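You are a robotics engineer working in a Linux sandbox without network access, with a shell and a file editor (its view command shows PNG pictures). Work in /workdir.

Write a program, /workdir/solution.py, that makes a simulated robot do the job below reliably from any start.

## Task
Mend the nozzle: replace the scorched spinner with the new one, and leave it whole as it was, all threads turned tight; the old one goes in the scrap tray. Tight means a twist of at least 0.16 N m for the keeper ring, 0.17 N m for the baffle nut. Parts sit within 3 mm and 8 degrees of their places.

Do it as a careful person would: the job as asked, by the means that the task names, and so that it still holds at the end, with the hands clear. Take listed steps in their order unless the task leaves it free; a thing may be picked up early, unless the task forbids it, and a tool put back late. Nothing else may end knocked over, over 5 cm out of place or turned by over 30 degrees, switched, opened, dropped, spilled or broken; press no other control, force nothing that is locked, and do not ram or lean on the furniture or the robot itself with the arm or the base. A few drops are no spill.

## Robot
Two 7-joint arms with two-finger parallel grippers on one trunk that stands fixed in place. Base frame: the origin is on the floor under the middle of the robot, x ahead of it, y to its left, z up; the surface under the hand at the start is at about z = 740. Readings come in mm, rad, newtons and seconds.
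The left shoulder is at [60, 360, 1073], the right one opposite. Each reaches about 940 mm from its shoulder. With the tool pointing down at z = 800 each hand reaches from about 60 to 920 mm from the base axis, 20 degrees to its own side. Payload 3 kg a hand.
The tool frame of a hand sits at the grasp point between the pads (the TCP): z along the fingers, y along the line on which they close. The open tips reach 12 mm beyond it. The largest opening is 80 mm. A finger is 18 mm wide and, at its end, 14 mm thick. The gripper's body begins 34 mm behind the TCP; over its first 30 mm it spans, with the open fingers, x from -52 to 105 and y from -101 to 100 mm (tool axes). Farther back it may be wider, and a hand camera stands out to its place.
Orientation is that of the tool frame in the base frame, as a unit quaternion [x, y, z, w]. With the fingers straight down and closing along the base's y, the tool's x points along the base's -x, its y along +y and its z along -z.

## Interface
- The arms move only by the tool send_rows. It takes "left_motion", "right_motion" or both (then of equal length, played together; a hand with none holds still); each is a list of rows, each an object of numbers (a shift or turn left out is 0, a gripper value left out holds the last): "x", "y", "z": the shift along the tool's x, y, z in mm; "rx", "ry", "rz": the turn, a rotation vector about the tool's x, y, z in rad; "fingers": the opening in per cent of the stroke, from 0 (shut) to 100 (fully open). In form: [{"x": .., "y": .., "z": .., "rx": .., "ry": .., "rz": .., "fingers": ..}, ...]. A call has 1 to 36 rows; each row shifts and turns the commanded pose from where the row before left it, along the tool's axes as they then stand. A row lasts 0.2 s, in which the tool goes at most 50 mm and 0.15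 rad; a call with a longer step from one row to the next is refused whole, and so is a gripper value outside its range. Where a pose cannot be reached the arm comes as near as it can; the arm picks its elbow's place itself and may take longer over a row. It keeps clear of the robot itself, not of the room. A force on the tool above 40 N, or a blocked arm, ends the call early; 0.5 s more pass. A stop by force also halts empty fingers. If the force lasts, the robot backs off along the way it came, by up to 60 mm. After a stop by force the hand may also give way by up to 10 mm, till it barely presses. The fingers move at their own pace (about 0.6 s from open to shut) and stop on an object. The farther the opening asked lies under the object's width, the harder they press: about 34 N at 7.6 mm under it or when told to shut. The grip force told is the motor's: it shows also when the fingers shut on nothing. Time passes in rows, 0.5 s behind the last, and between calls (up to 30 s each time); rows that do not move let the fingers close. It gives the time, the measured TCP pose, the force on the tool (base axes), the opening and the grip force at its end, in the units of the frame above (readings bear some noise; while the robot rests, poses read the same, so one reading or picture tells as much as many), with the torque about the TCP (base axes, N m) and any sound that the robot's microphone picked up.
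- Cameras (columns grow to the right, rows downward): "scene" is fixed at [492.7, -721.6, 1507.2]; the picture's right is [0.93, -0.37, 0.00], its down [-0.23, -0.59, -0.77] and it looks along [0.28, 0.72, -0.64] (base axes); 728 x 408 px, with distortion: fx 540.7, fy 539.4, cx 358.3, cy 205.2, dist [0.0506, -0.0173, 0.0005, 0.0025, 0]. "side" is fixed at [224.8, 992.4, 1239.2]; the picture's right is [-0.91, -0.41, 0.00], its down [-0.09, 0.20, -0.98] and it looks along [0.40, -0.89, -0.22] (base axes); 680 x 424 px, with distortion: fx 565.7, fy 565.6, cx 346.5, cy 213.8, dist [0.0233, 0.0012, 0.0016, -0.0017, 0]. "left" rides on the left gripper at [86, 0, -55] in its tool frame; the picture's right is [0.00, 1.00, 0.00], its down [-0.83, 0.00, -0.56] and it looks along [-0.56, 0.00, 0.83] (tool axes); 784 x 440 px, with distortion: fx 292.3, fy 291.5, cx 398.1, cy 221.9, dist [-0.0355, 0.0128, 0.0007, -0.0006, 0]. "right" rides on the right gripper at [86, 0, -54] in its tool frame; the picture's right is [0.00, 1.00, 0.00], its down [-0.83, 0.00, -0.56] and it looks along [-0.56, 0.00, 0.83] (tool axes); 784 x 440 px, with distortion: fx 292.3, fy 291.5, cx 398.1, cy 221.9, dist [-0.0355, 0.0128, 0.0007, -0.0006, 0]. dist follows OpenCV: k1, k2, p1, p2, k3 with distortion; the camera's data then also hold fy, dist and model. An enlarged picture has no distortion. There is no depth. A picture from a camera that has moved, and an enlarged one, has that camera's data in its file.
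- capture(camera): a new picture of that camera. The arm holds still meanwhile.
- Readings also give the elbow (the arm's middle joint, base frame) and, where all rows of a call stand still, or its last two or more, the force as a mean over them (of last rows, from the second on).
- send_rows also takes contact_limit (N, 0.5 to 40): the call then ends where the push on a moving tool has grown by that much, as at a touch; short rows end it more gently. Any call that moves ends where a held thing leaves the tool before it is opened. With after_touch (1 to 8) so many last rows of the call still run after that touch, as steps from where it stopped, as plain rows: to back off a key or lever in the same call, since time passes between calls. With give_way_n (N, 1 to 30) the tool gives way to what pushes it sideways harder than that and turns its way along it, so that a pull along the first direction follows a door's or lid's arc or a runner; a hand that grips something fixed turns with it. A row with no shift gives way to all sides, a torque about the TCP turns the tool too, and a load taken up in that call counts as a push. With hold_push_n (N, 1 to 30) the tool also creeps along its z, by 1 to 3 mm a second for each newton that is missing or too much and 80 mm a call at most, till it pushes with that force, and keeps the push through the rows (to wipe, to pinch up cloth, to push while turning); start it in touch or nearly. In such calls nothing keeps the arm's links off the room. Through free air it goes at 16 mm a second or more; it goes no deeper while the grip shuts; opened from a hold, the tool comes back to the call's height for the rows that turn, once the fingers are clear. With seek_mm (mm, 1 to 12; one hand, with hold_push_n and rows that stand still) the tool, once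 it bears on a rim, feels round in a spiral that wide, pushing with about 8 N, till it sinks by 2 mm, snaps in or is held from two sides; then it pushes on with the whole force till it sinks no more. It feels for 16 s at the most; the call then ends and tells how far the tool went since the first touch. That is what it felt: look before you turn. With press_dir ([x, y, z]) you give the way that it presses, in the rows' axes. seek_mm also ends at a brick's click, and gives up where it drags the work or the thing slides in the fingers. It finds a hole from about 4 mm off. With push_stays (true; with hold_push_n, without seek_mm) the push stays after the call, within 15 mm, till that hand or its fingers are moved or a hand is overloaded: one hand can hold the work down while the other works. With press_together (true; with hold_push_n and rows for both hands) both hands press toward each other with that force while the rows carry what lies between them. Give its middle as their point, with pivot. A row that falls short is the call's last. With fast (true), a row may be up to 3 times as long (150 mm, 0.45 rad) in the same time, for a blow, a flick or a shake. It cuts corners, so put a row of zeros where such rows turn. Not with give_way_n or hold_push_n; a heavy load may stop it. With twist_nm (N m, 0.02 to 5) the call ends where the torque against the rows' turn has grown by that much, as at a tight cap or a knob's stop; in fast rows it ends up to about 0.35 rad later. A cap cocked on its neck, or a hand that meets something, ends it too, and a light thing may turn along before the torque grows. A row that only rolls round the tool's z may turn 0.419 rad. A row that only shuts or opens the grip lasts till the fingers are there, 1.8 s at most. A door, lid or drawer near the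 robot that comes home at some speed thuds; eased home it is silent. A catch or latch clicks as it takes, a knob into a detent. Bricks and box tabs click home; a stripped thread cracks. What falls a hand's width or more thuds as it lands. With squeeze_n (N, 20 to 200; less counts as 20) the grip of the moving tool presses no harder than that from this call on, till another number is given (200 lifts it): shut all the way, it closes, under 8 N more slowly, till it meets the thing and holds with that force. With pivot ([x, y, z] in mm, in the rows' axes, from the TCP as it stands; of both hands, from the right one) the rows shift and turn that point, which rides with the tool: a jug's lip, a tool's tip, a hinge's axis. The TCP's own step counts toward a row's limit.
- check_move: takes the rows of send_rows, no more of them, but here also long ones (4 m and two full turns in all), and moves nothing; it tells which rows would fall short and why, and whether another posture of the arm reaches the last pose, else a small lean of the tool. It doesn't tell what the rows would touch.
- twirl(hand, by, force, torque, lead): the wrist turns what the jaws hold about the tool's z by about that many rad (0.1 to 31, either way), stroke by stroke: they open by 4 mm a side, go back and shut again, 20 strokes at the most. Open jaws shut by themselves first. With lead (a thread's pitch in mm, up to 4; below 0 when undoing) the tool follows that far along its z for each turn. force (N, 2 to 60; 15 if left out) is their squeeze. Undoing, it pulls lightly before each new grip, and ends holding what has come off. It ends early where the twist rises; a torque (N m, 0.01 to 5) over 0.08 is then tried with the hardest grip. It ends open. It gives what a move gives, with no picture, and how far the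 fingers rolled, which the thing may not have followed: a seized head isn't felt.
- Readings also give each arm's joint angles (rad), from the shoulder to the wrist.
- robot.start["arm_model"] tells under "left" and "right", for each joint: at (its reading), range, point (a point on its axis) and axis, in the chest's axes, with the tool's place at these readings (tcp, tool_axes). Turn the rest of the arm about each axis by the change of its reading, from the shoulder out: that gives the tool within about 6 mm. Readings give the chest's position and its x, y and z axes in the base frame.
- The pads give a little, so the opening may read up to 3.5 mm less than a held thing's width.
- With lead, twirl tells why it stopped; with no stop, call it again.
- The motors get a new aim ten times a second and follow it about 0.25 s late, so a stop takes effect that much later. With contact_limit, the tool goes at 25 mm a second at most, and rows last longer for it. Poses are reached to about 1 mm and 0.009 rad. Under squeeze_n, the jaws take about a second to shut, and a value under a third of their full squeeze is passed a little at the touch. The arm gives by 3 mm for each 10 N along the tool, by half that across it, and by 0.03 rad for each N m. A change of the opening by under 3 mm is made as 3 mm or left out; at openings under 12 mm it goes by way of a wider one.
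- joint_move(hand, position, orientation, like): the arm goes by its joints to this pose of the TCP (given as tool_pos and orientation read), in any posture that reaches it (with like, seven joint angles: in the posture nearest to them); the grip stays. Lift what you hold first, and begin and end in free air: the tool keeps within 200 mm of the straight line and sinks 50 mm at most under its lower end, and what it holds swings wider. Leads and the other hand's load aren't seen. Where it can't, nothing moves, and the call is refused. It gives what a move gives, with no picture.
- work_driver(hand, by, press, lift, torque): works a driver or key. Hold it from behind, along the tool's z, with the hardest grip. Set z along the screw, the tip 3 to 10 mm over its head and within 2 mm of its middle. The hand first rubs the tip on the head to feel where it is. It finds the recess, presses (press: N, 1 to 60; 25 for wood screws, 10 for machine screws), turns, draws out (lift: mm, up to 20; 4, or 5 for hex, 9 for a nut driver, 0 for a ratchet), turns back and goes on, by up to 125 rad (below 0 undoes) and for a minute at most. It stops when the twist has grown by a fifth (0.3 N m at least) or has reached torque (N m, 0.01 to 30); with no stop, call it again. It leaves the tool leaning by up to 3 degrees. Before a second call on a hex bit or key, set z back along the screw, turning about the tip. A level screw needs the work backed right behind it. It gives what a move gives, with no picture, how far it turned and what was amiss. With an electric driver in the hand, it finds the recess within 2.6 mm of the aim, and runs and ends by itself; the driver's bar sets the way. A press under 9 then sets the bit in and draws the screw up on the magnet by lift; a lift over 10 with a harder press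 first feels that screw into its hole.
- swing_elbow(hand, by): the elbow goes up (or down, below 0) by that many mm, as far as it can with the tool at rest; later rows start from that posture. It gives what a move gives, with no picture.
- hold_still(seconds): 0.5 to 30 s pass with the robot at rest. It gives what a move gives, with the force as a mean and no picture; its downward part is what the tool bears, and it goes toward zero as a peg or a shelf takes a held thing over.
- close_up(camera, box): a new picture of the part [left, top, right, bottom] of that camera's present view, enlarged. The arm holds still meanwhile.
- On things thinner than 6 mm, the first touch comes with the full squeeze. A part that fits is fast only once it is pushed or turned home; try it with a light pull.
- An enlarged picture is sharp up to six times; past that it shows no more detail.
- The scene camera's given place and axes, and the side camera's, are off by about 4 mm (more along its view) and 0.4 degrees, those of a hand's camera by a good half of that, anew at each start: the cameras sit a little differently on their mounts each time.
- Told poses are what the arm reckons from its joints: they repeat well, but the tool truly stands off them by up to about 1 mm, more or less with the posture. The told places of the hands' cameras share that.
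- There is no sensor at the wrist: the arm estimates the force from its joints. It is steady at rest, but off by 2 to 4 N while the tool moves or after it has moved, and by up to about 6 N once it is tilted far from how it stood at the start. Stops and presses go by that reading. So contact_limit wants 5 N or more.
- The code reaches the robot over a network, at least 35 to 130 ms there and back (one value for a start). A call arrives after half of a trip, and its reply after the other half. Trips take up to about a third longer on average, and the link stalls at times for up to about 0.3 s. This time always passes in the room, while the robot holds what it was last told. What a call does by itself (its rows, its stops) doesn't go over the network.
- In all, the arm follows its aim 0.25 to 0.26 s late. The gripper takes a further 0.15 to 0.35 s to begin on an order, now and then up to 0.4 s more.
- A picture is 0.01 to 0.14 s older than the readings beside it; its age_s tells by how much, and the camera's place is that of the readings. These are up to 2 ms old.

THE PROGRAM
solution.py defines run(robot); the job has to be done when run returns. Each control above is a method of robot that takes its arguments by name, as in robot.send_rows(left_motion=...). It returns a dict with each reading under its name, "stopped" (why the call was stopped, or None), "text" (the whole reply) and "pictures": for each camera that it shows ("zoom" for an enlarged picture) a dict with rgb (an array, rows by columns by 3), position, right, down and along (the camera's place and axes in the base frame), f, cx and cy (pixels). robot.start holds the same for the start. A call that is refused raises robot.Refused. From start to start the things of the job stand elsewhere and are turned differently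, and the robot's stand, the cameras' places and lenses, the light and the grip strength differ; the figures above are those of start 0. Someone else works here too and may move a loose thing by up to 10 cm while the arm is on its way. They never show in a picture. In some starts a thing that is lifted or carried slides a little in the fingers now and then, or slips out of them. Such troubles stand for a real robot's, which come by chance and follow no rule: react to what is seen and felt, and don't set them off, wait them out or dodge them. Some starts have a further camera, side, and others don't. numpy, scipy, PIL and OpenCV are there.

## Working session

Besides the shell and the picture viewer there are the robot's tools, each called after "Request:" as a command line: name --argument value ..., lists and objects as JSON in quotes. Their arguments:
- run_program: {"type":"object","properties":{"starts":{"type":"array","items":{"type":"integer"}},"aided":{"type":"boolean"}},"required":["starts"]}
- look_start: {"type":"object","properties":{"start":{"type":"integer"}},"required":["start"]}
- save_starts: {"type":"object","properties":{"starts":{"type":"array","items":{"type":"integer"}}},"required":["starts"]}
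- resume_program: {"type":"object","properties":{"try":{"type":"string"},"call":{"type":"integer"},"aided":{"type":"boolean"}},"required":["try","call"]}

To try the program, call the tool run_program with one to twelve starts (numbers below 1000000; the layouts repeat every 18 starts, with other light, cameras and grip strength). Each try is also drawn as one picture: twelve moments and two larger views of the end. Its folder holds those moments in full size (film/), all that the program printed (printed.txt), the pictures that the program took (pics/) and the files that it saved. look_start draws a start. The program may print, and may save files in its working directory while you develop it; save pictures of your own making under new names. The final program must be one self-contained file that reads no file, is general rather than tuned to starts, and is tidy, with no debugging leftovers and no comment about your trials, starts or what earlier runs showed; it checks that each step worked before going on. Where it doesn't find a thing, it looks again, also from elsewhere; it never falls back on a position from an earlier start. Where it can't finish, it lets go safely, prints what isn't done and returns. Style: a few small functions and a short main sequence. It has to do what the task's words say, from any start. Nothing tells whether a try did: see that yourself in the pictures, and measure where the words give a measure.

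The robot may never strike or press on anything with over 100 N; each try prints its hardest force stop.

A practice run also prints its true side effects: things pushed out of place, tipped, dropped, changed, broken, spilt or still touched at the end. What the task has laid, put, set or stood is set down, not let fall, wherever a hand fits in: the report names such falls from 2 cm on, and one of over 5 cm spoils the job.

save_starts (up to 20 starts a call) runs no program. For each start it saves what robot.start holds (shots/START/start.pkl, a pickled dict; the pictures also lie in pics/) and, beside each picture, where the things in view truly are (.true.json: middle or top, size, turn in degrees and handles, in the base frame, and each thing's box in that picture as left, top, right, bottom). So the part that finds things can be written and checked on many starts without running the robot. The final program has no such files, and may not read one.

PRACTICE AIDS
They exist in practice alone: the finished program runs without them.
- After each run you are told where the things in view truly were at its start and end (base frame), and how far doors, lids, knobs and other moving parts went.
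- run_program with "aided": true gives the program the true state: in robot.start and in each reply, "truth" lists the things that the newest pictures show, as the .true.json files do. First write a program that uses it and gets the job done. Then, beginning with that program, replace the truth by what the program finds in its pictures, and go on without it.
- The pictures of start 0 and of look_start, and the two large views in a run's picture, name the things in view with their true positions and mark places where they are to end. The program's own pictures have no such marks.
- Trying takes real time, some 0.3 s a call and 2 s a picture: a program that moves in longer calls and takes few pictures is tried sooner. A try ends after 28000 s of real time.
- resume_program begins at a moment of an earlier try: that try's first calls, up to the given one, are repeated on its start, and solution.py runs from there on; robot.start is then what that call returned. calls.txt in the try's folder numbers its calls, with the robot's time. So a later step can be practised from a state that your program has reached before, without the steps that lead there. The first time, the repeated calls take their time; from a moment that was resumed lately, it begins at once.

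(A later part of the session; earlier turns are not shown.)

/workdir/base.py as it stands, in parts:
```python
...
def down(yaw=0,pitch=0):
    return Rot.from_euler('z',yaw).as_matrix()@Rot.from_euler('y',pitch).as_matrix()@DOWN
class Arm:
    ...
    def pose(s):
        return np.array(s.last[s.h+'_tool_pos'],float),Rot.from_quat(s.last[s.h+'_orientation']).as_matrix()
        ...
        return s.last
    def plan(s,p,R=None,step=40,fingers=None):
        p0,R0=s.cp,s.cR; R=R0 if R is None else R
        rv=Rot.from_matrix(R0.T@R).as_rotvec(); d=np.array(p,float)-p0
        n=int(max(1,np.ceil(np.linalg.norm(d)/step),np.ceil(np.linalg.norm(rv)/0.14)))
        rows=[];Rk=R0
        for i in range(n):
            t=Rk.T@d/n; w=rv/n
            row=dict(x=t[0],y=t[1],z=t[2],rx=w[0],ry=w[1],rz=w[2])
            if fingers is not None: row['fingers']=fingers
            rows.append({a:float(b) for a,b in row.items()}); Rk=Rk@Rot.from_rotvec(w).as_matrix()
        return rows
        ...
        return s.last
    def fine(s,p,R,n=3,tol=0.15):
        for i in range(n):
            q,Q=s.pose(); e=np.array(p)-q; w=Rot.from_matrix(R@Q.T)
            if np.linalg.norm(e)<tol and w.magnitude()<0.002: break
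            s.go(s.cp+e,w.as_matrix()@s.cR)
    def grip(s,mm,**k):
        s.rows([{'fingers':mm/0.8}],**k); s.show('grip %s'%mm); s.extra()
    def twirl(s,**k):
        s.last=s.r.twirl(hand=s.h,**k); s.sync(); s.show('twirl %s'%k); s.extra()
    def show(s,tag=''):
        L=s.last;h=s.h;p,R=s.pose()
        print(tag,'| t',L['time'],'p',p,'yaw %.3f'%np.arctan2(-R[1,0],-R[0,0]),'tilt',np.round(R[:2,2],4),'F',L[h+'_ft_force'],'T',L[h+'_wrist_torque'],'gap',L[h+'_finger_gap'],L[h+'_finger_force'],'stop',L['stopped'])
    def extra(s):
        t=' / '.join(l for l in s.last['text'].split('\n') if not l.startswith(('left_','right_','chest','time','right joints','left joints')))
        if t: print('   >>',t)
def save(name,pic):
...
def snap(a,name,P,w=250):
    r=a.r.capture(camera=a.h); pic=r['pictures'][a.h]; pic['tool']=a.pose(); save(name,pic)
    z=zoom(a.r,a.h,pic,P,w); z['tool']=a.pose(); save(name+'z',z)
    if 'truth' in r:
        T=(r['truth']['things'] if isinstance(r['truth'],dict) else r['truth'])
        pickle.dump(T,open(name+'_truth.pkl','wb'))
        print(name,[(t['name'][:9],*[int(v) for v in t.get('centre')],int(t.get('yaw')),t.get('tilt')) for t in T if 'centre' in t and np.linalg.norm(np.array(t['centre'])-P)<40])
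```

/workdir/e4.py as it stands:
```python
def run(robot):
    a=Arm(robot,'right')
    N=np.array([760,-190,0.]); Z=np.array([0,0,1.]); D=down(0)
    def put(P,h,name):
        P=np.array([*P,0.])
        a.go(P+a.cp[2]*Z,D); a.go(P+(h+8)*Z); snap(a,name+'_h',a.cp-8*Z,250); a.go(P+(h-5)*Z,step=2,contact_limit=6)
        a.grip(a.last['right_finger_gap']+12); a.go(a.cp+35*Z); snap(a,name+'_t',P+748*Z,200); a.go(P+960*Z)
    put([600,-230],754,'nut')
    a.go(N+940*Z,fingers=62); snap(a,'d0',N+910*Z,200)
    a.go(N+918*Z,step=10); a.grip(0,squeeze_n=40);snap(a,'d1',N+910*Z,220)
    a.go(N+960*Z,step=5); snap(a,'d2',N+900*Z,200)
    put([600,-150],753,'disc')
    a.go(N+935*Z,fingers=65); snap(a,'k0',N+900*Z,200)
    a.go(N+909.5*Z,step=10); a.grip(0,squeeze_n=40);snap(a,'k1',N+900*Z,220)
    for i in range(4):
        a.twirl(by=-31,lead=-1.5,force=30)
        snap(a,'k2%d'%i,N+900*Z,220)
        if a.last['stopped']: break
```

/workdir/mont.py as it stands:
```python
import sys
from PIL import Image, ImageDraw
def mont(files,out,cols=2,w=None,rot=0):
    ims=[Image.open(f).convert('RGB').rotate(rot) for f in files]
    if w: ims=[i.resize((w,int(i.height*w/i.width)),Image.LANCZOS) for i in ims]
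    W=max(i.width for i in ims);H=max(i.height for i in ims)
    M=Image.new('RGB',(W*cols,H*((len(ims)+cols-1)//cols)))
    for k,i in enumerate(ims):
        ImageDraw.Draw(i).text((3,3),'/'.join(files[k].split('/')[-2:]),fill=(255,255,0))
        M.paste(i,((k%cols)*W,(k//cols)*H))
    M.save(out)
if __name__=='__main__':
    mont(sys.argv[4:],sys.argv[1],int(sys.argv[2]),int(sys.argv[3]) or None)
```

View /workdir/pics/a.png

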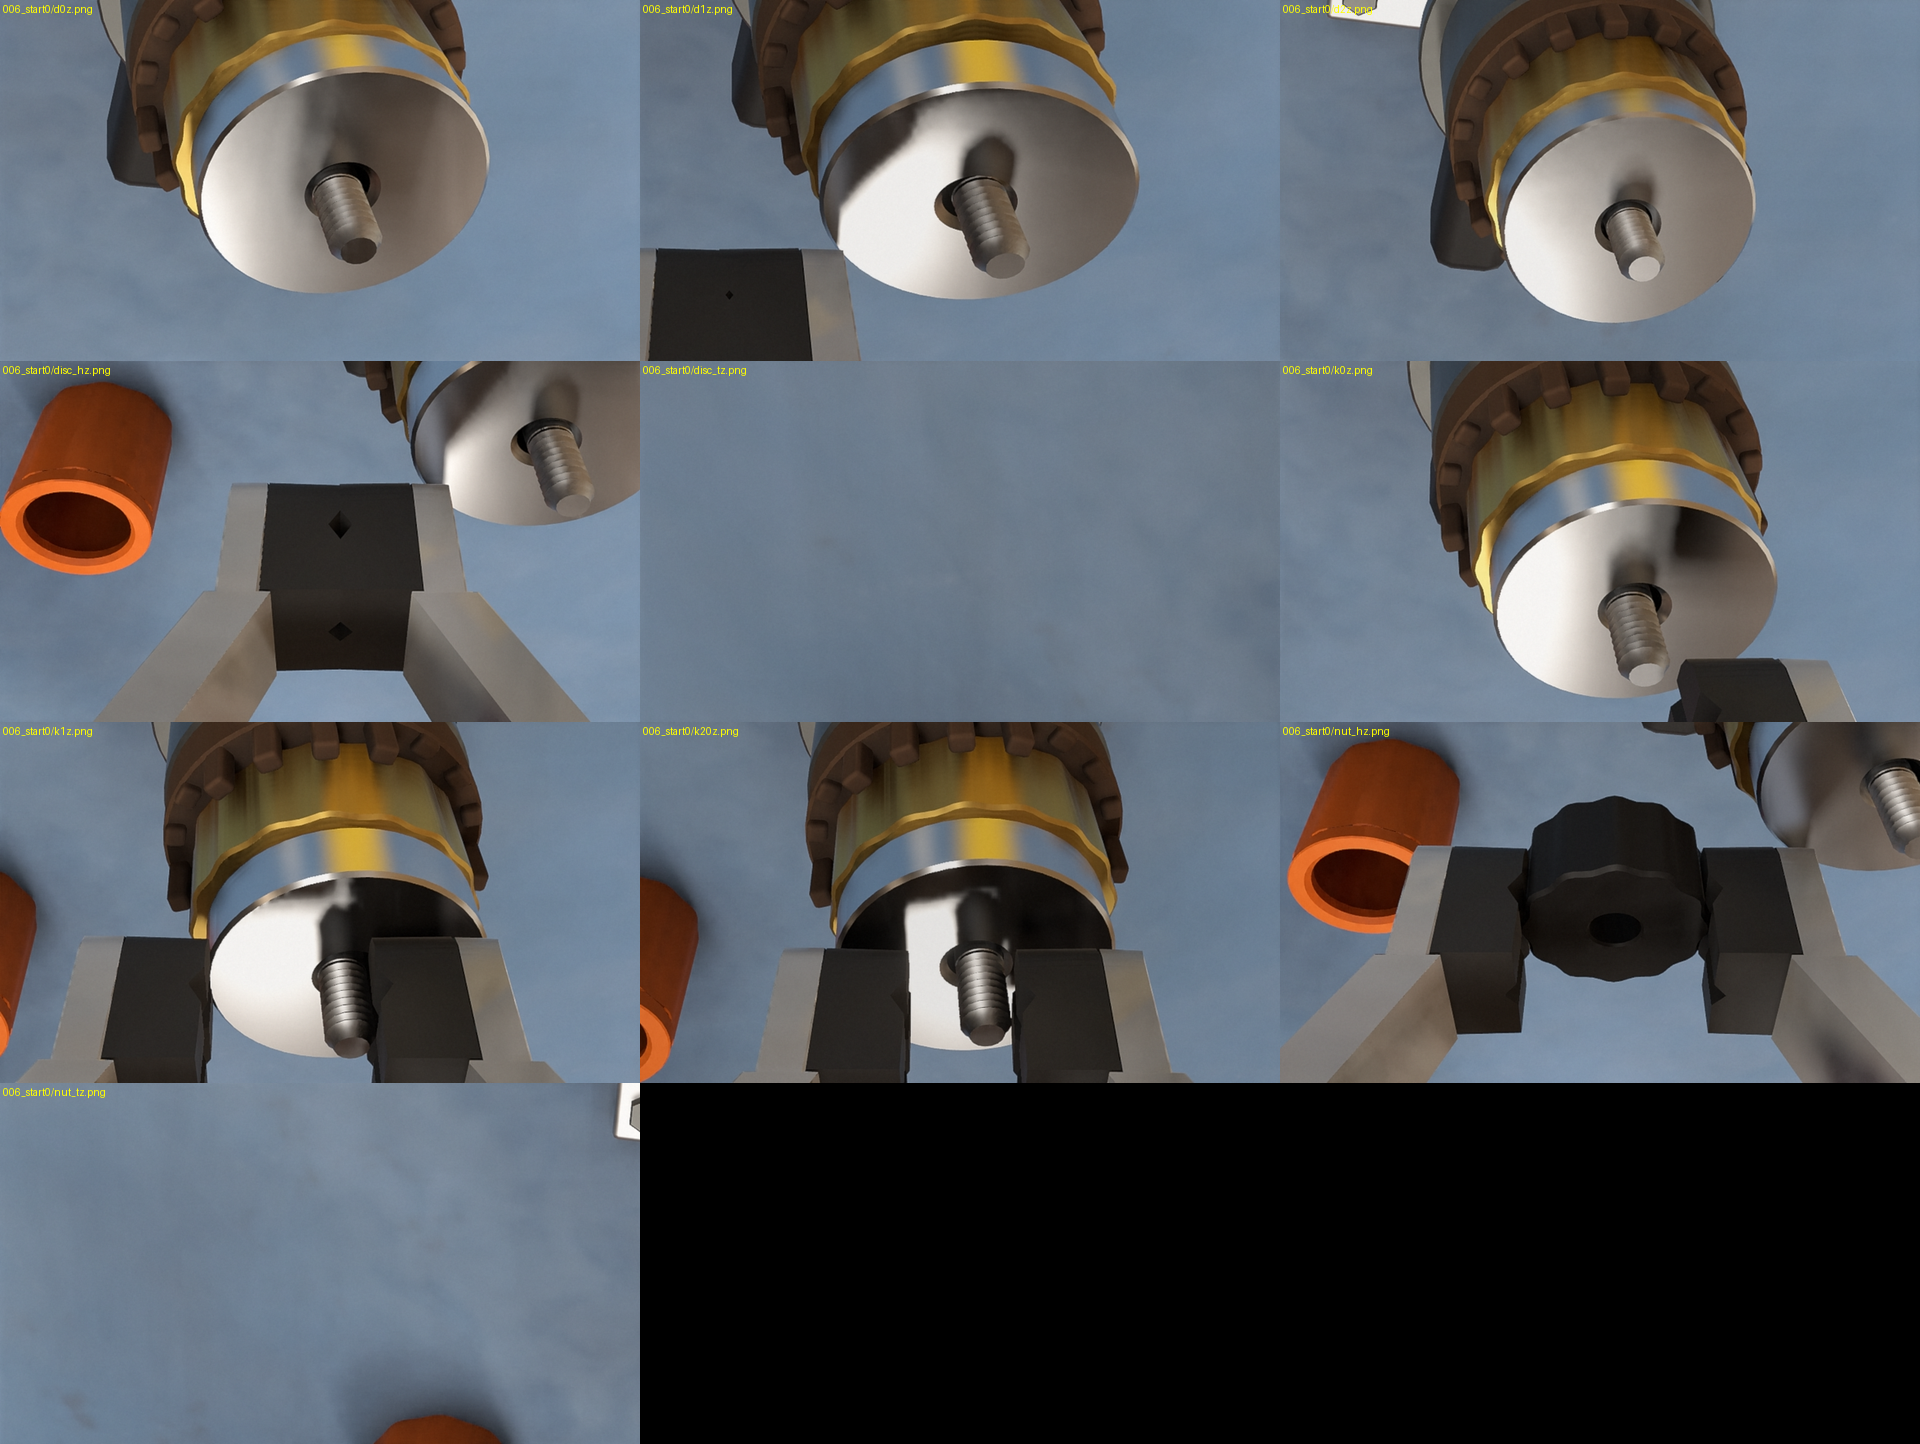

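```bash
cd /workdir; python3 - <<'E'
s=open('base.py').read()
old=s[s.index("    def plan(s"):s.index("    def fine(")]
new='''    def yaw(s,R=None):
        R=s.cR if R is None else R
        y=np.arctan2(-R[0,1],R[1,1]); mid=1.3 if s.h=='right' else -1.3
        return (y-mid+np.pi)%(2*np.pi)-np.pi+mid
    def plan(s,p,yaw=None,step=40,fingers=None,pitch=0):
        p0,R0=s.cp,s.cR; y0=s.yaw(); yaw=y0 if yaw is None else yaw
        l0=Rot.from_matrix(R0@down(y0).T@np.eye(3)); l0=Rot.from_matrix(down(y0).T@R0).as_rotvec(); l1=np.array([0,pitch,0.])
        d=np.array(p,float)-p0
        n=int(max(1,np.ceil(np.linalg.norm(d)/step),np.ceil((abs(yaw-y0)+np.linalg.norm(l1-l0))/0.14)))
        rows=[];Rk=R0
        for i in range(1,n+1):
            Rn=down(y0+(yaw-y0)*i/n)@Rot.from_rotvec(l0+(l1-l0)*i/n).as_matrix()
            t=Rk.T@d/n; w=Rot.from_matrix(Rk.T@Rn).as_rotvec()
            row=dict(x=t[0],y=t[1],z=t[2],rx=w[0],ry=w[1],rz=w[2])
            if fingers is not None: row['fingers']=fingers
            rows.append({a:float(b) for a,b in row.items()}); Rk=Rn
        return rows
    def go(s,p,yaw=None,step=40,fingers=None,pitch=0,**k):
        rows=s.plan(p,yaw,step,fingers,pitch)
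        for i in range(0,len(rows),36):
            if s.rows(rows[i:i+36],**k)['stopped']: break
        s.show('go %s'%np.round(p,1)); s.extra()
        if not k and np.linalg.norm(s.pose()[0]-p)>5: raise RuntimeError('short')
        return s.last
'''
s=s.replace(old,new)
s=s.replace("'yaw %.3f'%np.arctan2(-R[1,0],-R[0,0])","'yaw %.3f'%s.yaw(R)").replace("'stop',L['stopped'])","'STOP' if L['stopped'] else '')")
s=s.replace("if t: print('   >>',t)","t=t.replace('(right hand): the force on the tool changed by as much as was asked; the commanded pose now lies on the row\\'s line, as far along as the tool got','touch')\n        if t: print('   >>',t)")
open('base.py','w').write(s)
s=open('e4.py').read().replace("D=down(0)","D=0")
open('e4.py','w').write(s)
E
cat base.py e4.py > solution.py
```

```text
(no output)
```

Request:
resume_program --try "005_start0" --call 47 --aided true

```text
start 0: the program ran to its end; ended at 373 s after 43 calls; force stops 0; side effects: fn keeper is still touched; picture: runs/007_start0/film.png
truly, at the start (base frame, mm): spinner middle [686.0, -49.0, 748.0], turned -42.0 degrees; baffle disc middle [760.0, -190.0, 909.0], turned -20.0 degrees; keeper ring middle [760.0, -190.0, 897.0], turned -20.0 degrees; baffle nut middle [760.0, -190.0, 919.0], turned -20.0 degrees; rubber bumper middle [760.0, -190.0, 883.0], turned -20.0 degrees; scrap top [828.0, -35.0, 744.0], turned 116.0 degrees
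truly, at the end (base frame, mm): spinner middle [686.0, -49.0, 748.0], turned -42.0 degrees; baffle disc middle [600.0, -150.0, 744.0], turned -20.0 degrees; keeper ring middle [760.0, -190.0, 907.0], turned -173.0 degrees; baffle nut middle [598.0, -230.0, 746.0], turned 165.0 degrees; rubber bumper middle [600.0, -330.0, 767.0], turned -20.0 degrees; scorched spinner middle [760.0, -190.0, 888.0], turned -20.0 degrees; scrap top [828.0, -35.0, 744.0], turned 116.0 degrees; scrap tray middle [828.0, -35.0, 755.0], turned 116.0 degrees; leaflet middle [1074.0, -185.0, 873.0], turned -94.0 degrees
 ri', 760, -190, 897, -20, 0), ('scorched ', 760, -190, 888, -20, 0)]
go [ 760. -190.  960.] | t 235.8 p [ 760.6 -192.4  959.9] yaw 0.004 tilt [-0.002  0.004] F [0.7, 1.4, -0.5] T [-0.2, 0.19, 0.02] gap 34.0 34.0 
d2 [('keeper ri', 760, -190, 897, -20, 0), ('scorched ', 760, -190, 888, -20, 0)]
go [ 600. -150.  960.] | t 238.2 p [ 600.3 -151.4  960.6] yaw 0.004 tilt [-0.002  0.006] F [1.7, -0.3, 2.2] T [0.05, 0.22, 0.08] gap 34.0 33.9 
go [ 600. -150.  761.] | t 239.8 p [ 599.9 -150.2  761.2] yaw -0.006 tilt [-0.002  0.006] F [1.3, 0.3, 2.5] T [-0.11, 0.3, 0.22] gap 34.0 34.5 
disc_h [('baffle di', 600, -150, 752, -20, 0)]
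go [ 600. -150.  748.] | t 242.4 p [ 599.9 -150.2  752.6] yaw -0.006 tilt [-0.002  0.006] F [0.8, -0.5, 2.3] T [-0.02, 0.24, 0.18] gap 34.0 33.9 STOP
   >> stopped in row 7 touch
grip 46.0 | t 243.4 p [ 599.9 -150.2  752.6] yaw -0.006 tilt [-0.002  0.006] F [0.9, -0.7, 2.0] T [-0.01, 0.26, 0.18] gap 46.0 0.1 
go [ 599.9 -150.2  787.6] | t 244.2 p [ 600.2 -150.5  786.7] yaw -0.006 tilt [-0.004 -0.002] F [0.2, 1.3, 0.2] T [-0.26, 0.16, 0.23] gap 46.0 0.1 
disc_t [('baffle di', 600, -150, 744, -20, 0)]
go [ 600. -150.  960.] | t 246.5 p [ 600.5 -150.7  960.1] yaw -0.006 tilt [-0.004 -0.002] F [0.2, -0.7, 1.2] T [0.02, 0.11, 0.08] gap 46.0 0.0 
go [ 760. -190.  935.] | t 248.1 p [ 760.1 -190.   935.4] yaw -0.006 tilt [-0.006 -0.002] F [-0.2, 0.2, 2.2] T [-0.1, 0.2, 0.17] gap 52.0 0.0 
k0 [('keeper ri', 760, -190, 897, -20, 0), ('scorched ', 760, -190, 888, -20, 0)]
go [ 760.  -190.   909.5] | t 249.9 p [ 760.3 -189.9  908.8] yaw -0.008 tilt [-0.004 -0.002] F [1.6, -1.6, 2.5] T [0.21, 0.19, 0.19] gap 52.0 0.1 
grip 0 | t 251.7 p [ 760.3 -189.9  909. ] yaw -0.006 tilt [-0.004 -0.002] F [1.5, -1.5, 2.6] T [0.21, 0.19, 0.2] gap 37.6 34.1 
k1 [('keeper ri', 760, -190, 897, -20, 0), ('scorched ', 760, -190, 888, -20, 0)]
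twirl {'by': -31, 'lead': -1.5, 'force': 30} | t 315.1 p [ 760.2 -189.7  912.1] yaw 4.013 tilt [0.01  0.002] F [1.0, 1.8, 2.2] T [-0.19, 0.27, 0.01] gap 57.6 0.1 
   >> fingers rolled: -13.456 / strokes: 6
k20 [('keeper ri', 760, -190, 900, 32, 0), ('scorched ', 760, -190, 888, -20, 0)]
twirl {'by': -31, 'lead': -1.5, 'force': 30} | t 372.8 p [ 759.6 -189.6  919.5] yaw 3.838 tilt [0.008 0.001] F [0.2, 0.7, 0.3] T [-0.01, 0.16, 0.09] gap 37.3 30.5 STOP
   >> fingers rolled: -9.268 / strokes: 6 / stopped: it has come off its thread and is still held
k21 [('keeper ri', 760, -190, 907, -173, 1), ('scorched ', 760, -190, 888, -20, 0)]
```

```bash
cd /workdir; d=$(ls -d runs/* | tail -1); cat $d/printed.txt | head -24; tail -1 $d/calls.txt; python3 mont.py pics/a.png 3 600 $d/*z.png
```

```text
go [ 600.  -230.   958.3] | t 219.3 p [ 599.3 -230.6  959.2] yaw 0.002 tilt [ 0.004 -0.002] F [2.4, 0.2, 2.1] T [-0.05, 0.39, 0.2] gap 23.6 28.9 
go [ 600. -230.  762.] | t 220.9 p [ 600.2 -230.2  762.3] yaw 0.004 tilt [ 0.004 -0.002] F [1.9, -0.3, 2.1] T [0.01, 0.38, 0.17] gap 23.6 28.4 
nut_h [('baffle nu', 599, -230, 751, 165, 1)]
go [ 600. -230.  749.] | t 223.2 p [ 600.  -229.5  757.7] yaw 0.004 tilt [ 0.004 -0.006] F [1.5, -0.1, 2.5] T [0.02, 0.36, 0.12] gap 23.6 28.5 STOP
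   >> stopped in row 5 touch
grip 35.6 | t 224.7 p [ 600.2 -229.3  758.2] yaw 0.002 tilt [ 0.004 -0.01 ] F [0.9, 0.1, 3.0] T [-0.05, 0.31, 0.08] gap 35.6 0.1 
go [ 600.  -229.5  792.7] | t 225.7 p [ 599.4 -230.2  792.2] yaw 0.002 tilt [-0.002  0.006] F [1.9, 1.4, 1.4] T [-0.18, 0.13, 0.12] gap 35.6 0.1 
nut_t [('baffle nu', 598, -230, 746, 165, 0)]
go [ 600. -230.  960.] | t 228.0 p [ 600.2 -231.4  959.4] yaw 0.002 tilt [-0.002  0.006] F [0.8, 0.7, 1.1] T [0.1, 0.36, 0.04] gap 35.6 0.0 
go [ 760. -190.  940.] | t 229.6 p [ 759.9 -192.3  939.2] yaw 0.002 tilt [-0.006  0.006] F [1.1, 1.1, 0.2] T [-0.11, 0.21, 0.24] gap 49.6 0.0 
d0 [('baffle di', 760, -190, 909, -20, 0), ('keeper ri', 760, -190, 897, -20, 0), ('scorched ', 760, -190, 888, -20, 0)]
go [ 760. -190.  918.] | t 231.5 p [ 760.3 -191.9  917.7] yaw 0.002 tilt [-0.002  0.006] F [1.2, -1.5, 3.0] T [0.02, 0.28, 0.2] gap 49.6 0.1 
grip 0 | t 232.7 p [ 760.  -190.4  917.5] yaw 0.004 tilt [-0.002  0.006] F [-0.8, 3.5, 2.2] T [-0.13, 0.07, 0.02] gap 34.0 34.0 
d1 [('baffle di', 760, -191, 909, -19, 0), ('keeper ri', 760, -190, 897, -20, 0), ('scorched ', 760, -190, 888, -20, 0)]
go [ 760. -190.  960.] | t 235.8 p [ 760.6 -192.4  959.9] yaw 0.004 tilt [-0.002  0.004] F [0.7, 1.4, -0.5] T [-0.2, 0.19, 0.02] gap 34.0 34.0 
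d2 [('keeper ri', 760, -190, 897, -20, 0), ('scorched ', 760, -190, 888, -20, 0)]
go [ 600. -150.  960.] | t 238.2 p [ 600.3 -151.4  960.6] yaw 0.004 tilt [-0.002  0.006] F [1.7, -0.3, 2.2] T [0.05, 0.22, 0.08] gap 34.0 33.9 
go [ 600. -150.  761.] | t 239.8 p [ 599.9 -150.2  761.2] yaw -0.006 tilt [-0.002  0.006] F [1.3, 0.3, 2.5] T [-0.11, 0.3, 0.22] gap 34.0 34.5 
disc_h [('baffle di', 600, -150, 752, -20, 0)]
go [ 600. -150.  748.] | t 242.4 p [ 599.9 -150.2  752.6] yaw -0.006 tilt [-0.002  0.006] F [0.8, -0.5, 2.3] T [-0.02, 0.24, 0.18] gap 34.0 33.9 STOP
   >> stopped in row 7 touch
grip 46.0 | t 243.4 p [ 599.9 -150.2  752.6] yaw -0.006 tilt [-0.002  0.006] F [0.9, -0.7, 2.0] T [-0.01, 0.26, 0.18] gap 46.0 0.1 
go [ 599.9 -150.2  787.6] | t 244.2 p [ 600.2 -150.5  786.7] yaw -0.006 tilt [-0.004 -0.002] F [0.2, 1.3, 0.2] T [-0.26, 0.16, 0.23] gap 46.0 0.1 
disc_t [('baffle di', 600, -150, 744, -20, 0)]
90 373.2 s close_up
```

View /workdir/pics/a.png

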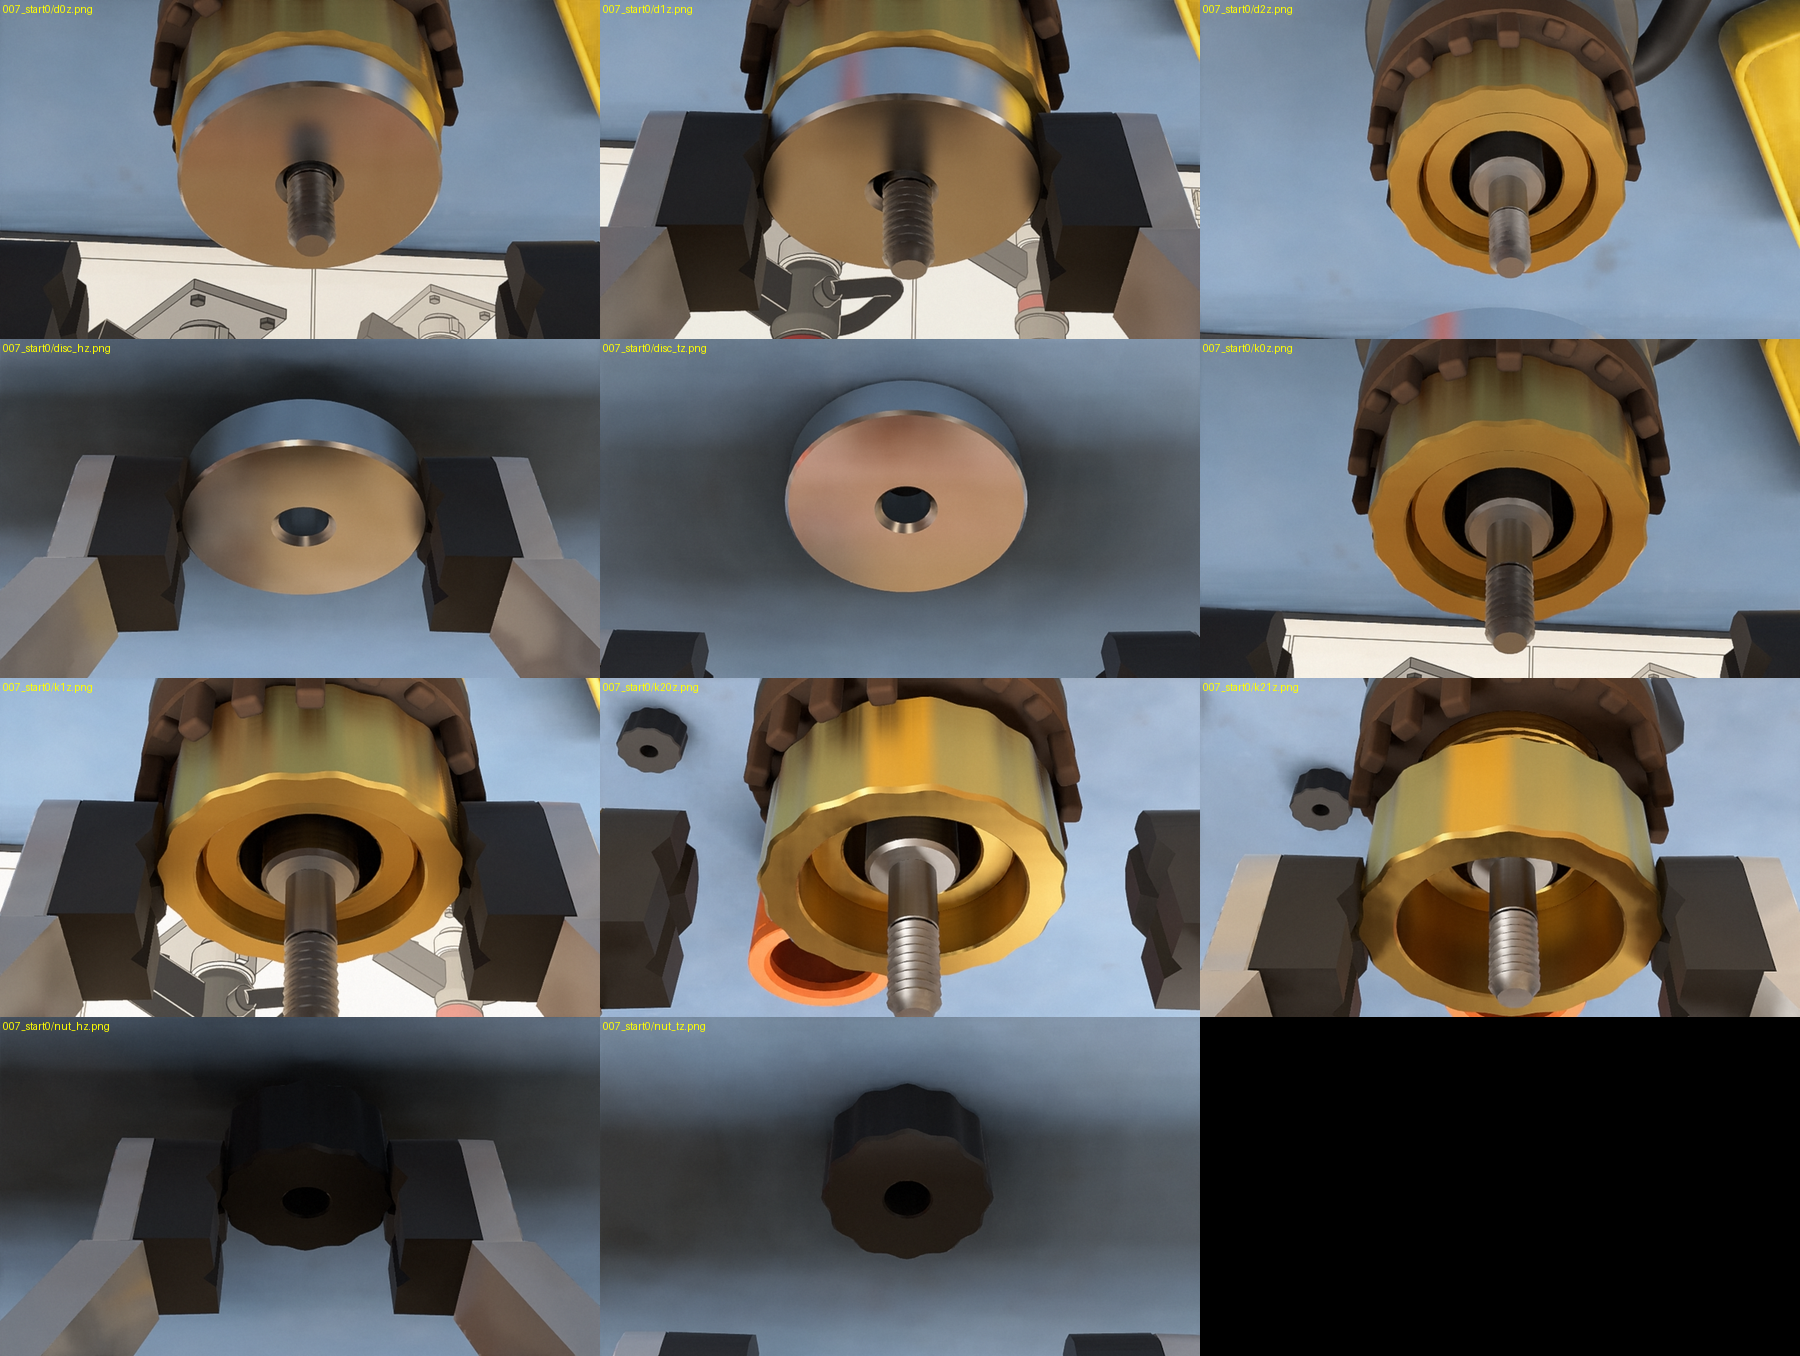

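```bash
cd /workdir; python3 - <<'E'
s=open('base.py').read()
s=s.replace("""        if not k and np.linalg.norm(s.pose()[0]-p)>5: raise RuntimeError('short')
""","""        if not k and np.linalg.norm(s.pose()[0]-p)>5: raise RuntimeError('short')
        if not k and free:
            q,Q=s.pose(); s.cp=s.cp+0.6*(q-s.cp); s.cR=Rot.from_rotvec(0.6*Rot.from_matrix(Q@s.cR.T).as_rotvec()).as_matrix()@s.cR
""").replace("fingers=None,pitch=0,**k):","fingers=None,pitch=0,free=True,**k):")
s+='''
def truth(a,name):
    r=a.r.capture(camera=a.h); T=(r['truth']['things'] if isinstance(r['truth'],dict) else r['truth'])
    return [np.array(t['centre']) for t in T if t['name']==name][0]
'''
open('base.py','w').write(s)
E
cat > e5.py <<'E'
def run(robot):
    a=Arm(robot,'right')
    N=np.array([760,-190,0.]); Z=np.array([0,0,1.]); D=0
    def put(P,h,name):
        P=np.array([*P,0.])
        a.go(P+a.cp[2]*Z,D); a.go(P+(h+10)*Z); snap(a,name+'_h',a.cp-8*Z,250); a.go(P+(h-5)*Z,step=2,contact_limit=6)
        a.grip(a.last['right_finger_gap']+12); a.go(a.cp+35*Z); snap(a,name+'_t',P+748*Z,200); a.go(P+960*Z)
    a.go(N+965*Z,step=6); snap(a,'k3',N+950*Z,220); snap(a,'s0',N+895*Z,200)
    put([530,-190],760,'keep')
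    a.go(N+935*Z,fingers=80); snap(a,'s1',N+895*Z,220)
    a.go(N+915*Z); a.go(N+894*Z,step=10); a.grip(0,squeeze_n=40);snap(a,'s2',N+890*Z,280)
    a.go(N+960*Z,step=5); snap(a,'s3',N+895*Z,200);snap(a,'s4',N+955*Z,280)
    put([530,-290],754,'old')
    S=np.array([686,-49,0.])
    a.go(S+960*Z,fingers=80); a.go(S+790*Z); snap(a,'new_t',S+750*Z,220); a.go(S+754*Z,step=10); a.grip(0,squeeze_n=40)
    a.go(S+960*Z); a.go(N+955*Z); a.go(N+945*Z); snap(a,'new_h',N+935*Z,280)
    a.go(N+925*Z,step=5); a.go(N+885*Z,step=2,contact_limit=6);snap(a,'new_on',N+890*Z,280)
    a.grip(62); a.go(N+935*Z,step=10); snap(a,'new_on2',N+895*Z,220)
    a.go(N+960*Z); K=truth(a,'keeper ring') if 0 else np.array([530,-190,0.])
    a.go(K+960*Z); a.go(K+790*Z,fingers=70); K=truth(a,'keeper ring')*[1,1,0]; a.go(K+775*Z); a.go(K+760*Z,step=10); a.grip(0,squeeze_n=40)
    a.go(K+960*Z); a.go(N+955*Z); a.go(N+950*Z); snap(a,'keep_h2',N+935*Z,250)
    a.go(N+930*Z,step=5); a.go(N+905*Z,step=2,contact_limit=6);snap(a,'keep_on',N+905*Z,250)
E
cat base.py e5.py > solution.py
```

```text
(no output)
```

Request:
resume_program --try "007_start0" --call 90 --aided true

```text
start 0: the program crashed; ended at 405 s after 24 calls; force stops 0; side effects: none; picture: runs/008_start0/film.png
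truly, at the start (base frame, mm): spinner middle [686.0, -49.0, 748.0], turned -42.0 degrees; baffle disc middle [760.0, -190.0, 909.0], turned -20.0 degrees; keeper ring middle [760.0, -190.0, 897.0], turned -20.0 degrees; baffle nut middle [760.0, -190.0, 919.0], turned -20.0 degrees; rubber bumper middle [760.0, -190.0, 883.0], turned -20.0 degrees; scrap top [828.0, -35.0, 744.0], turned 116.0 degrees
truly, at the end (base frame, mm): spinner middle [686.0, -49.0, 748.0], turned -42.0 degrees; baffle disc middle [601.0, -150.0, 744.0], turned -20.0 degrees; keeper ring middle [760.0, -190.0, 902.0], turned 20.0 degrees; baffle nut middle [598.0, -231.0, 746.0], turned 163.0 degrees; rubber bumper middle [600.0, -330.0, 767.0], turned -20.0 degrees; scorched spinner middle [760.0, -189.0, 888.0], turned -22.0 degrees; scrap top [828.0, -35.0, 744.0], turned 116.0 degrees; scrap tray middle [828.0, -35.0, 755.0], turned 116.0 degrees; leaflet middle [1074.0, -185.0, 873.0], turned -94.0 degrees
7, 0.38, 0.06] gap 57.1 0.1 
k3 []
s0 [('keeper ri', 760, -190, 902, 20, 0), ('scorched ', 760, -190, 888, -20, 0)]
go [ 530.  -190.   964.9] | t 386.4 p [ 529.3 -190.4  964.9] yaw 0.000 tilt [0.004 0.   ] F [0.3, 0.6, 2.4] T [0.01, 0.09, 0.17] gap 57.1 0.0 
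go [ 530. -190.  770.] | t 388.0 p [ 529.  -190.7  770.4] yaw 0.002 tilt [-0.002 -0.   ] F [1.1, 0.5, 1.1] T [-0.03, 0.33, 0.28] gap 57.1 0.0 
keep_h []
go [ 530. -190.  755.] | t 390.8 p [ 530.4 -190.4  755. ] yaw 0.002 tilt [0. 0.] F [1.1, 0.6, 3.7] T [-0.13, 0.33, 0.21] gap 57.1 0.0 
grip 69.1 | t 392.0 p [ 530.3 -190.5  755. ] yaw 0.002 tilt [0. 0.] F [1.1, 0.6, 3.8] T [-0.12, 0.32, 0.21] gap 69.1 0.1 
go [ 530. -190.  790.] | t 393.0 p [ 530.3 -190.2  790. ] yaw 0.002 tilt [0. 0.] F [0.8, 0.5, 3.5] T [-0.02, 0.18, 0.08] gap 69.1 0.0 
keep_t []
go [ 530. -190.  960.] | t 395.2 p [ 530.1 -189.7  959.8] yaw 0.004 tilt [0. 0.] F [-0.1, 0.1, 0.2] T [0.02, 0.07, 0.21] gap 69.1 0.0 
go [ 760. -190.  935.] | t 397.0 p [ 760.4 -190.   935. ] yaw 0.002 tilt [-0.004 -0.   ] F [-0.8, -0.4, 0.9] T [0.04, 0.03, 0.15] gap 64.1 0.1 
s1 [('keeper ri', 760, -190, 902, 20, 0), ('scorched ', 760, -190, 888, -20, 0)]
go [ 760. -190.  915.] | t 398.3 p [ 760.3 -189.6  915.1] yaw 0.002 tilt [0. 0.] F [0.8, 1.0, 1.0] T [-0.08, 0.18, 0.24] gap 64.1 0.0 
go [ 760. -190.  894.] | t 399.5 p [ 759.7 -190.4  893.3] yaw 0.004 tilt [0. 0.] F [1.4, 2.0, 1.6] T [-0.29, 0.39, 0.24] gap 64.1 0.0 
grip 0 | t 401.5 p [ 759.7 -190.5  893.2] yaw 0.002 tilt [0. 0.] F [1.5, 1.8, 1.6] T [-0.28, 0.39, 0.24] gap 46.1 34.2 
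s2 [('keeper ri', 760, -190, 902, 20, 0), ('scorched ', 760, -191, 888, -20, 0)]
go [ 760. -190.  960.] | t 404.5 p [ 760.2 -190.1  941.1] yaw 0.002 tilt [0. 0.] F [1.6, 0.4, -0.3] T [-0.04, 0.41, 0.01] gap 34.9 0.1 STOP
   >> stopped in row 11 (right hand): the held thing left the tool; the commanded pose is now the measured one
Traceback (most recent call last):
  File "solution.py", line 95, in run
    a.go(N+960*Z,step=5); snap(a,'s3',N+895*Z,200);snap(a,'s4',N+955*Z,280)
    ~~~~^^^^^^^^^^^^^^^^
  File "solution.py", line 42, in go
    if not k and np.linalg.norm(s.pose()[0]-p)>5: raise RuntimeError('short')
                                                  ^^^^^^^^^^^^^^^^^^^^^^^^^^^
RuntimeError: short
```

```bash
cd /workdir; d=$(ls -d runs/* | tail -1); cat $d/printed.txt | head -48|cut -c1-170; tail -1 $d/calls.txt; python3 mont.py pics/a.png 4 480 $d/*z.png
```

```text
go [ 760. -190.  965.] | t 383.4 p [ 759.8 -189.8  964.9] yaw 0.626 tilt [-0.001  0.002] F [1.2, -1.0, 0.0] T [0.07, 0.38, 0.06] gap 57.1 0.1 
k3 []
s0 [('keeper ri', 760, -190, 902, 20, 0), ('scorched ', 760, -190, 888, -20, 0)]
go [ 530.  -190.   964.9] | t 386.4 p [ 529.3 -190.4  964.9] yaw 0.000 tilt [0.004 0.   ] F [0.3, 0.6, 2.4] T [0.01, 0.09, 0.17] gap 57.1 0.0 
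go [ 530. -190.  770.] | t 388.0 p [ 529.  -190.7  770.4] yaw 0.002 tilt [-0.002 -0.   ] F [1.1, 0.5, 1.1] T [-0.03, 0.33, 0.28] gap 57.1 0.0 
keep_h []
go [ 530. -190.  755.] | t 390.8 p [ 530.4 -190.4  755. ] yaw 0.002 tilt [0. 0.] F [1.1, 0.6, 3.7] T [-0.13, 0.33, 0.21] gap 57.1 0.0 
grip 69.1 | t 392.0 p [ 530.3 -190.5  755. ] yaw 0.002 tilt [0. 0.] F [1.1, 0.6, 3.8] T [-0.12, 0.32, 0.21] gap 69.1 0.1 
go [ 530. -190.  790.] | t 393.0 p [ 530.3 -190.2  790. ] yaw 0.002 tilt [0. 0.] F [0.8, 0.5, 3.5] T [-0.02, 0.18, 0.08] gap 69.1 0.0 
keep_t []
go [ 530. -190.  960.] | t 395.2 p [ 530.1 -189.7  959.8] yaw 0.004 tilt [0. 0.] F [-0.1, 0.1, 0.2] T [0.02, 0.07, 0.21] gap 69.1 0.0 
go [ 760. -190.  935.] | t 397.0 p [ 760.4 -190.   935. ] yaw 0.002 tilt [-0.004 -0.   ] F [-0.8, -0.4, 0.9] T [0.04, 0.03, 0.15] gap 64.1 0.1 
s1 [('keeper ri', 760, -190, 902, 20, 0), ('scorched ', 760, -190, 888, -20, 0)]
go [ 760. -190.  915.] | t 398.3 p [ 760.3 -189.6  915.1] yaw 0.002 tilt [0. 0.] F [0.8, 1.0, 1.0] T [-0.08, 0.18, 0.24] gap 64.1 0.0 
go [ 760. -190.  894.] | t 399.5 p [ 759.7 -190.4  893.3] yaw 0.004 tilt [0. 0.] F [1.4, 2.0, 1.6] T [-0.29, 0.39, 0.24] gap 64.1 0.0 
grip 0 | t 401.5 p [ 759.7 -190.5  893.2] yaw 0.002 tilt [0. 0.] F [1.5, 1.8, 1.6] T [-0.28, 0.39, 0.24] gap 46.1 34.2 
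s2 [('keeper ri', 760, -190, 902, 20, 0), ('scorched ', 760, -191, 888, -20, 0)]
go [ 760. -190.  960.] | t 404.5 p [ 760.2 -190.1  941.1] yaw 0.002 tilt [0. 0.] F [1.6, 0.4, -0.3] T [-0.04, 0.41, 0.01] gap 34.9 0.1 STOP
   >> stopped in row 11 (right hand): the held thing left the tool; the commanded pose is now the measured one
Traceback (most recent call last):
  File "solution.py", line 95, in run
    a.go(N+960*Z,step=5); snap(a,'s3',N+895*Z,200);snap(a,'s4',N+955*Z,280)
    ~~~~^^^^^^^^^^^^^^^^
  File "solution.py", line 42, in go
    if not k and np.linalg.norm(s.pose()[0]-p)>5: raise RuntimeError('short')
                                                  ^^^^^^^^^^^^^^^^^^^^^^^^^^^
RuntimeError: short
114 404.5 s send_rows
```

View /workdir/pics/a.png

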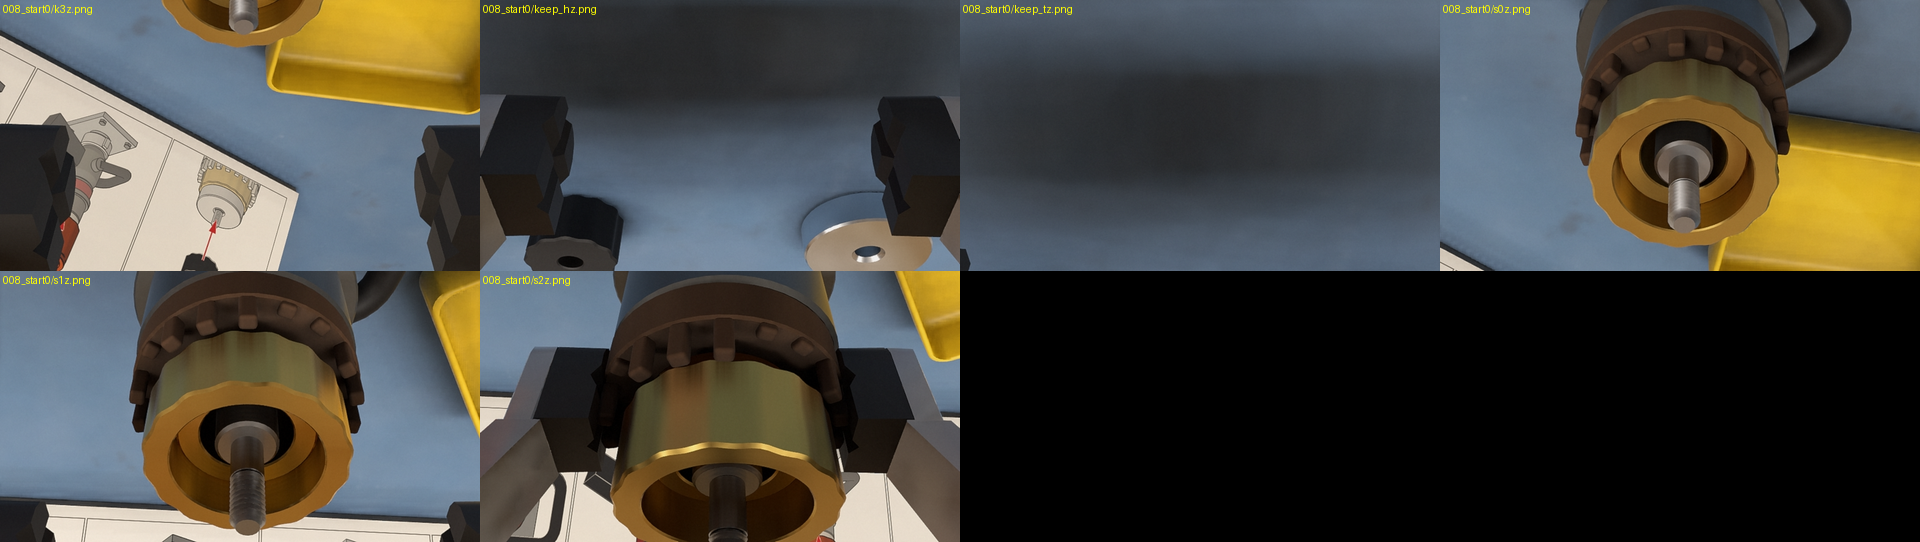

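```bash
cd /workdir; cat > e6.py <<'E'
def run(robot):
    a=Arm(robot,'right')
    T=robot.start['truth']; T=T['things'] if isinstance(T,dict) else T
    T={t['name']:t for t in T}
    Z=np.array([0,0,1.]); N=np.array(T['baffle nut']['centre'])*[1,1,0]; S=np.array(T['spinner']['centre'])*[1,1,0]
    def put(P,h,name):
        P=np.array([*P,0.])
        a.go(P+a.cp[2]*Z,0); a.go(P+(h+12)*Z); a.go(P+(h-5)*Z,step=2,contact_limit=6)
        a.grip(min(80,a.last['right_finger_gap']+12)); a.go(a.cp+35*Z); a.go(P+(1000 if name=='b' else 960)*Z)
    def pick(P,h,w,name,tag,top=960):
        P=np.array([*P[:2],0.])
        a.go(P+a.cp[2]*Z,0,fingers=min(100,(w+18)/.8)); a.go(P+(h+40)*Z); snap(a,tag+'_t',P+(h-5)*Z,220); P=truth(a,name)*[1,1,0]
        a.go(P+(h+18)*Z); a.go(P+h*Z,step=10); a.grip(0,squeeze_n=40); a.go(P+top*Z); a.go(N+top*Z)
    def undo(lead):
        for i in range(6):
            a.twirl(by=-31,lead=-lead,force=30)
            if a.last['stopped']: break
    def doup(lead,tag):
        for i in range(6):
            a.twirl(by=31,lead=lead,force=30,torque=0.25); snap(a,tag+'%d'%i,N+905*Z,220)
            if a.last['stopped']: break
    a.go(N+960*Z,0); a.go(N+930*Z); a.go(N+897*Z,step=20); a.grip(0,squeeze_n=40); a.go(N+990*Z,step=8); put([600,-330],781,'b')
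    a.go(N+960*Z,fingers=50); a.go(N+940*Z); a.go(N+926*Z,step=10); a.grip(0,squeeze_n=40); undo(1.0); a.go(N+960*Z,step=6); put([600,-230],753,'nut')
    a.go(N+960*Z,fingers=62); a.go(N+935*Z); a.go(N+918*Z,step=10); a.grip(0,squeeze_n=40); a.go(N+960*Z,step=6); put([600,-150],753,'disc')
    a.go(N+960*Z,fingers=65); a.go(N+935*Z); a.go(N+909.5*Z,step=10); a.grip(0,squeeze_n=40); undo(1.5); a.go(N+960*Z,step=6); put([520,-190],760,'keep')
    a.go(N+960*Z,fingers=80); a.go(N+925*Z); a.go(N+894*Z,step=10); a.grip(0,squeeze_n=40);snap(a,'s2',N+890*Z,280)
    a.go(N+960*Z,step=5); snap(a,'s3',N+895*Z,200);snap(a,'s4',N+955*Z,280)
    put([520,-290],754,'old')
    pick(S,754,47,'spinner','new'); a.go(N+945*Z); snap(a,'new_h',N+935*Z,280)
    a.go(N+925*Z,step=5); a.go(N+885*Z,step=2,contact_limit=6);snap(a,'new_on',N+890*Z,280)
    a.grip(62); a.go(N+935*Z,step=10); snap(a,'new_on2',N+895*Z,220); a.go(N+960*Z)
    pick([520,-190],760,38,'keeper ring','keep'); a.go(N+950*Z); snap(a,'keep_h',N+935*Z,250)
    a.go(N+930*Z,step=5); a.go(N+905*Z,step=2,contact_limit=6);snap(a,'keep_on',N+905*Z,250)
    doup(1.5,'keep_tw'); a.go(N+960*Z,step=10)
    pick([600,-150],753,35,'baffle disc','disc'); a.go(N+945*Z); snap(a,'disc_h',N+935*Z,250)
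    a.go(N+935*Z,step=5); a.go(N+912*Z,step=2,contact_limit=6);snap(a,'disc_on',N+905*Z,250); a.grip(50);a.go(N+960*Z,step=10)
    pick([600,-230],753.5,25,'baffle nut','nut'); a.go(N+945*Z); snap(a,'nut_h',N+935*Z,220)
    a.go(N+940*Z,step=5); a.go(N+922*Z,step=2,contact_limit=6);snap(a,'nut_on',N+920*Z,220)
    doup(1.0,'nut_tw'); a.go(N+1000*Z,step=10)
    pick([600,-330],781,59,'rubber bumper','bump',1000); a.go(N+975*Z); snap(a,'bump_h',N+965*Z,330)
    a.go(N+960*Z,step=5); a.go(N+892*Z,step=3,contact_limit=8);snap(a,'bump_on',N+900*Z,330)
    a.go(N+890*Z,step=1,contact_limit=20);snap(a,'bump_on2',N+900*Z,330); a.grip(80); a.go(N+1000*Z,step=10)
E
cat base.py e6.py > solution.py
```

```text
(no output)
```

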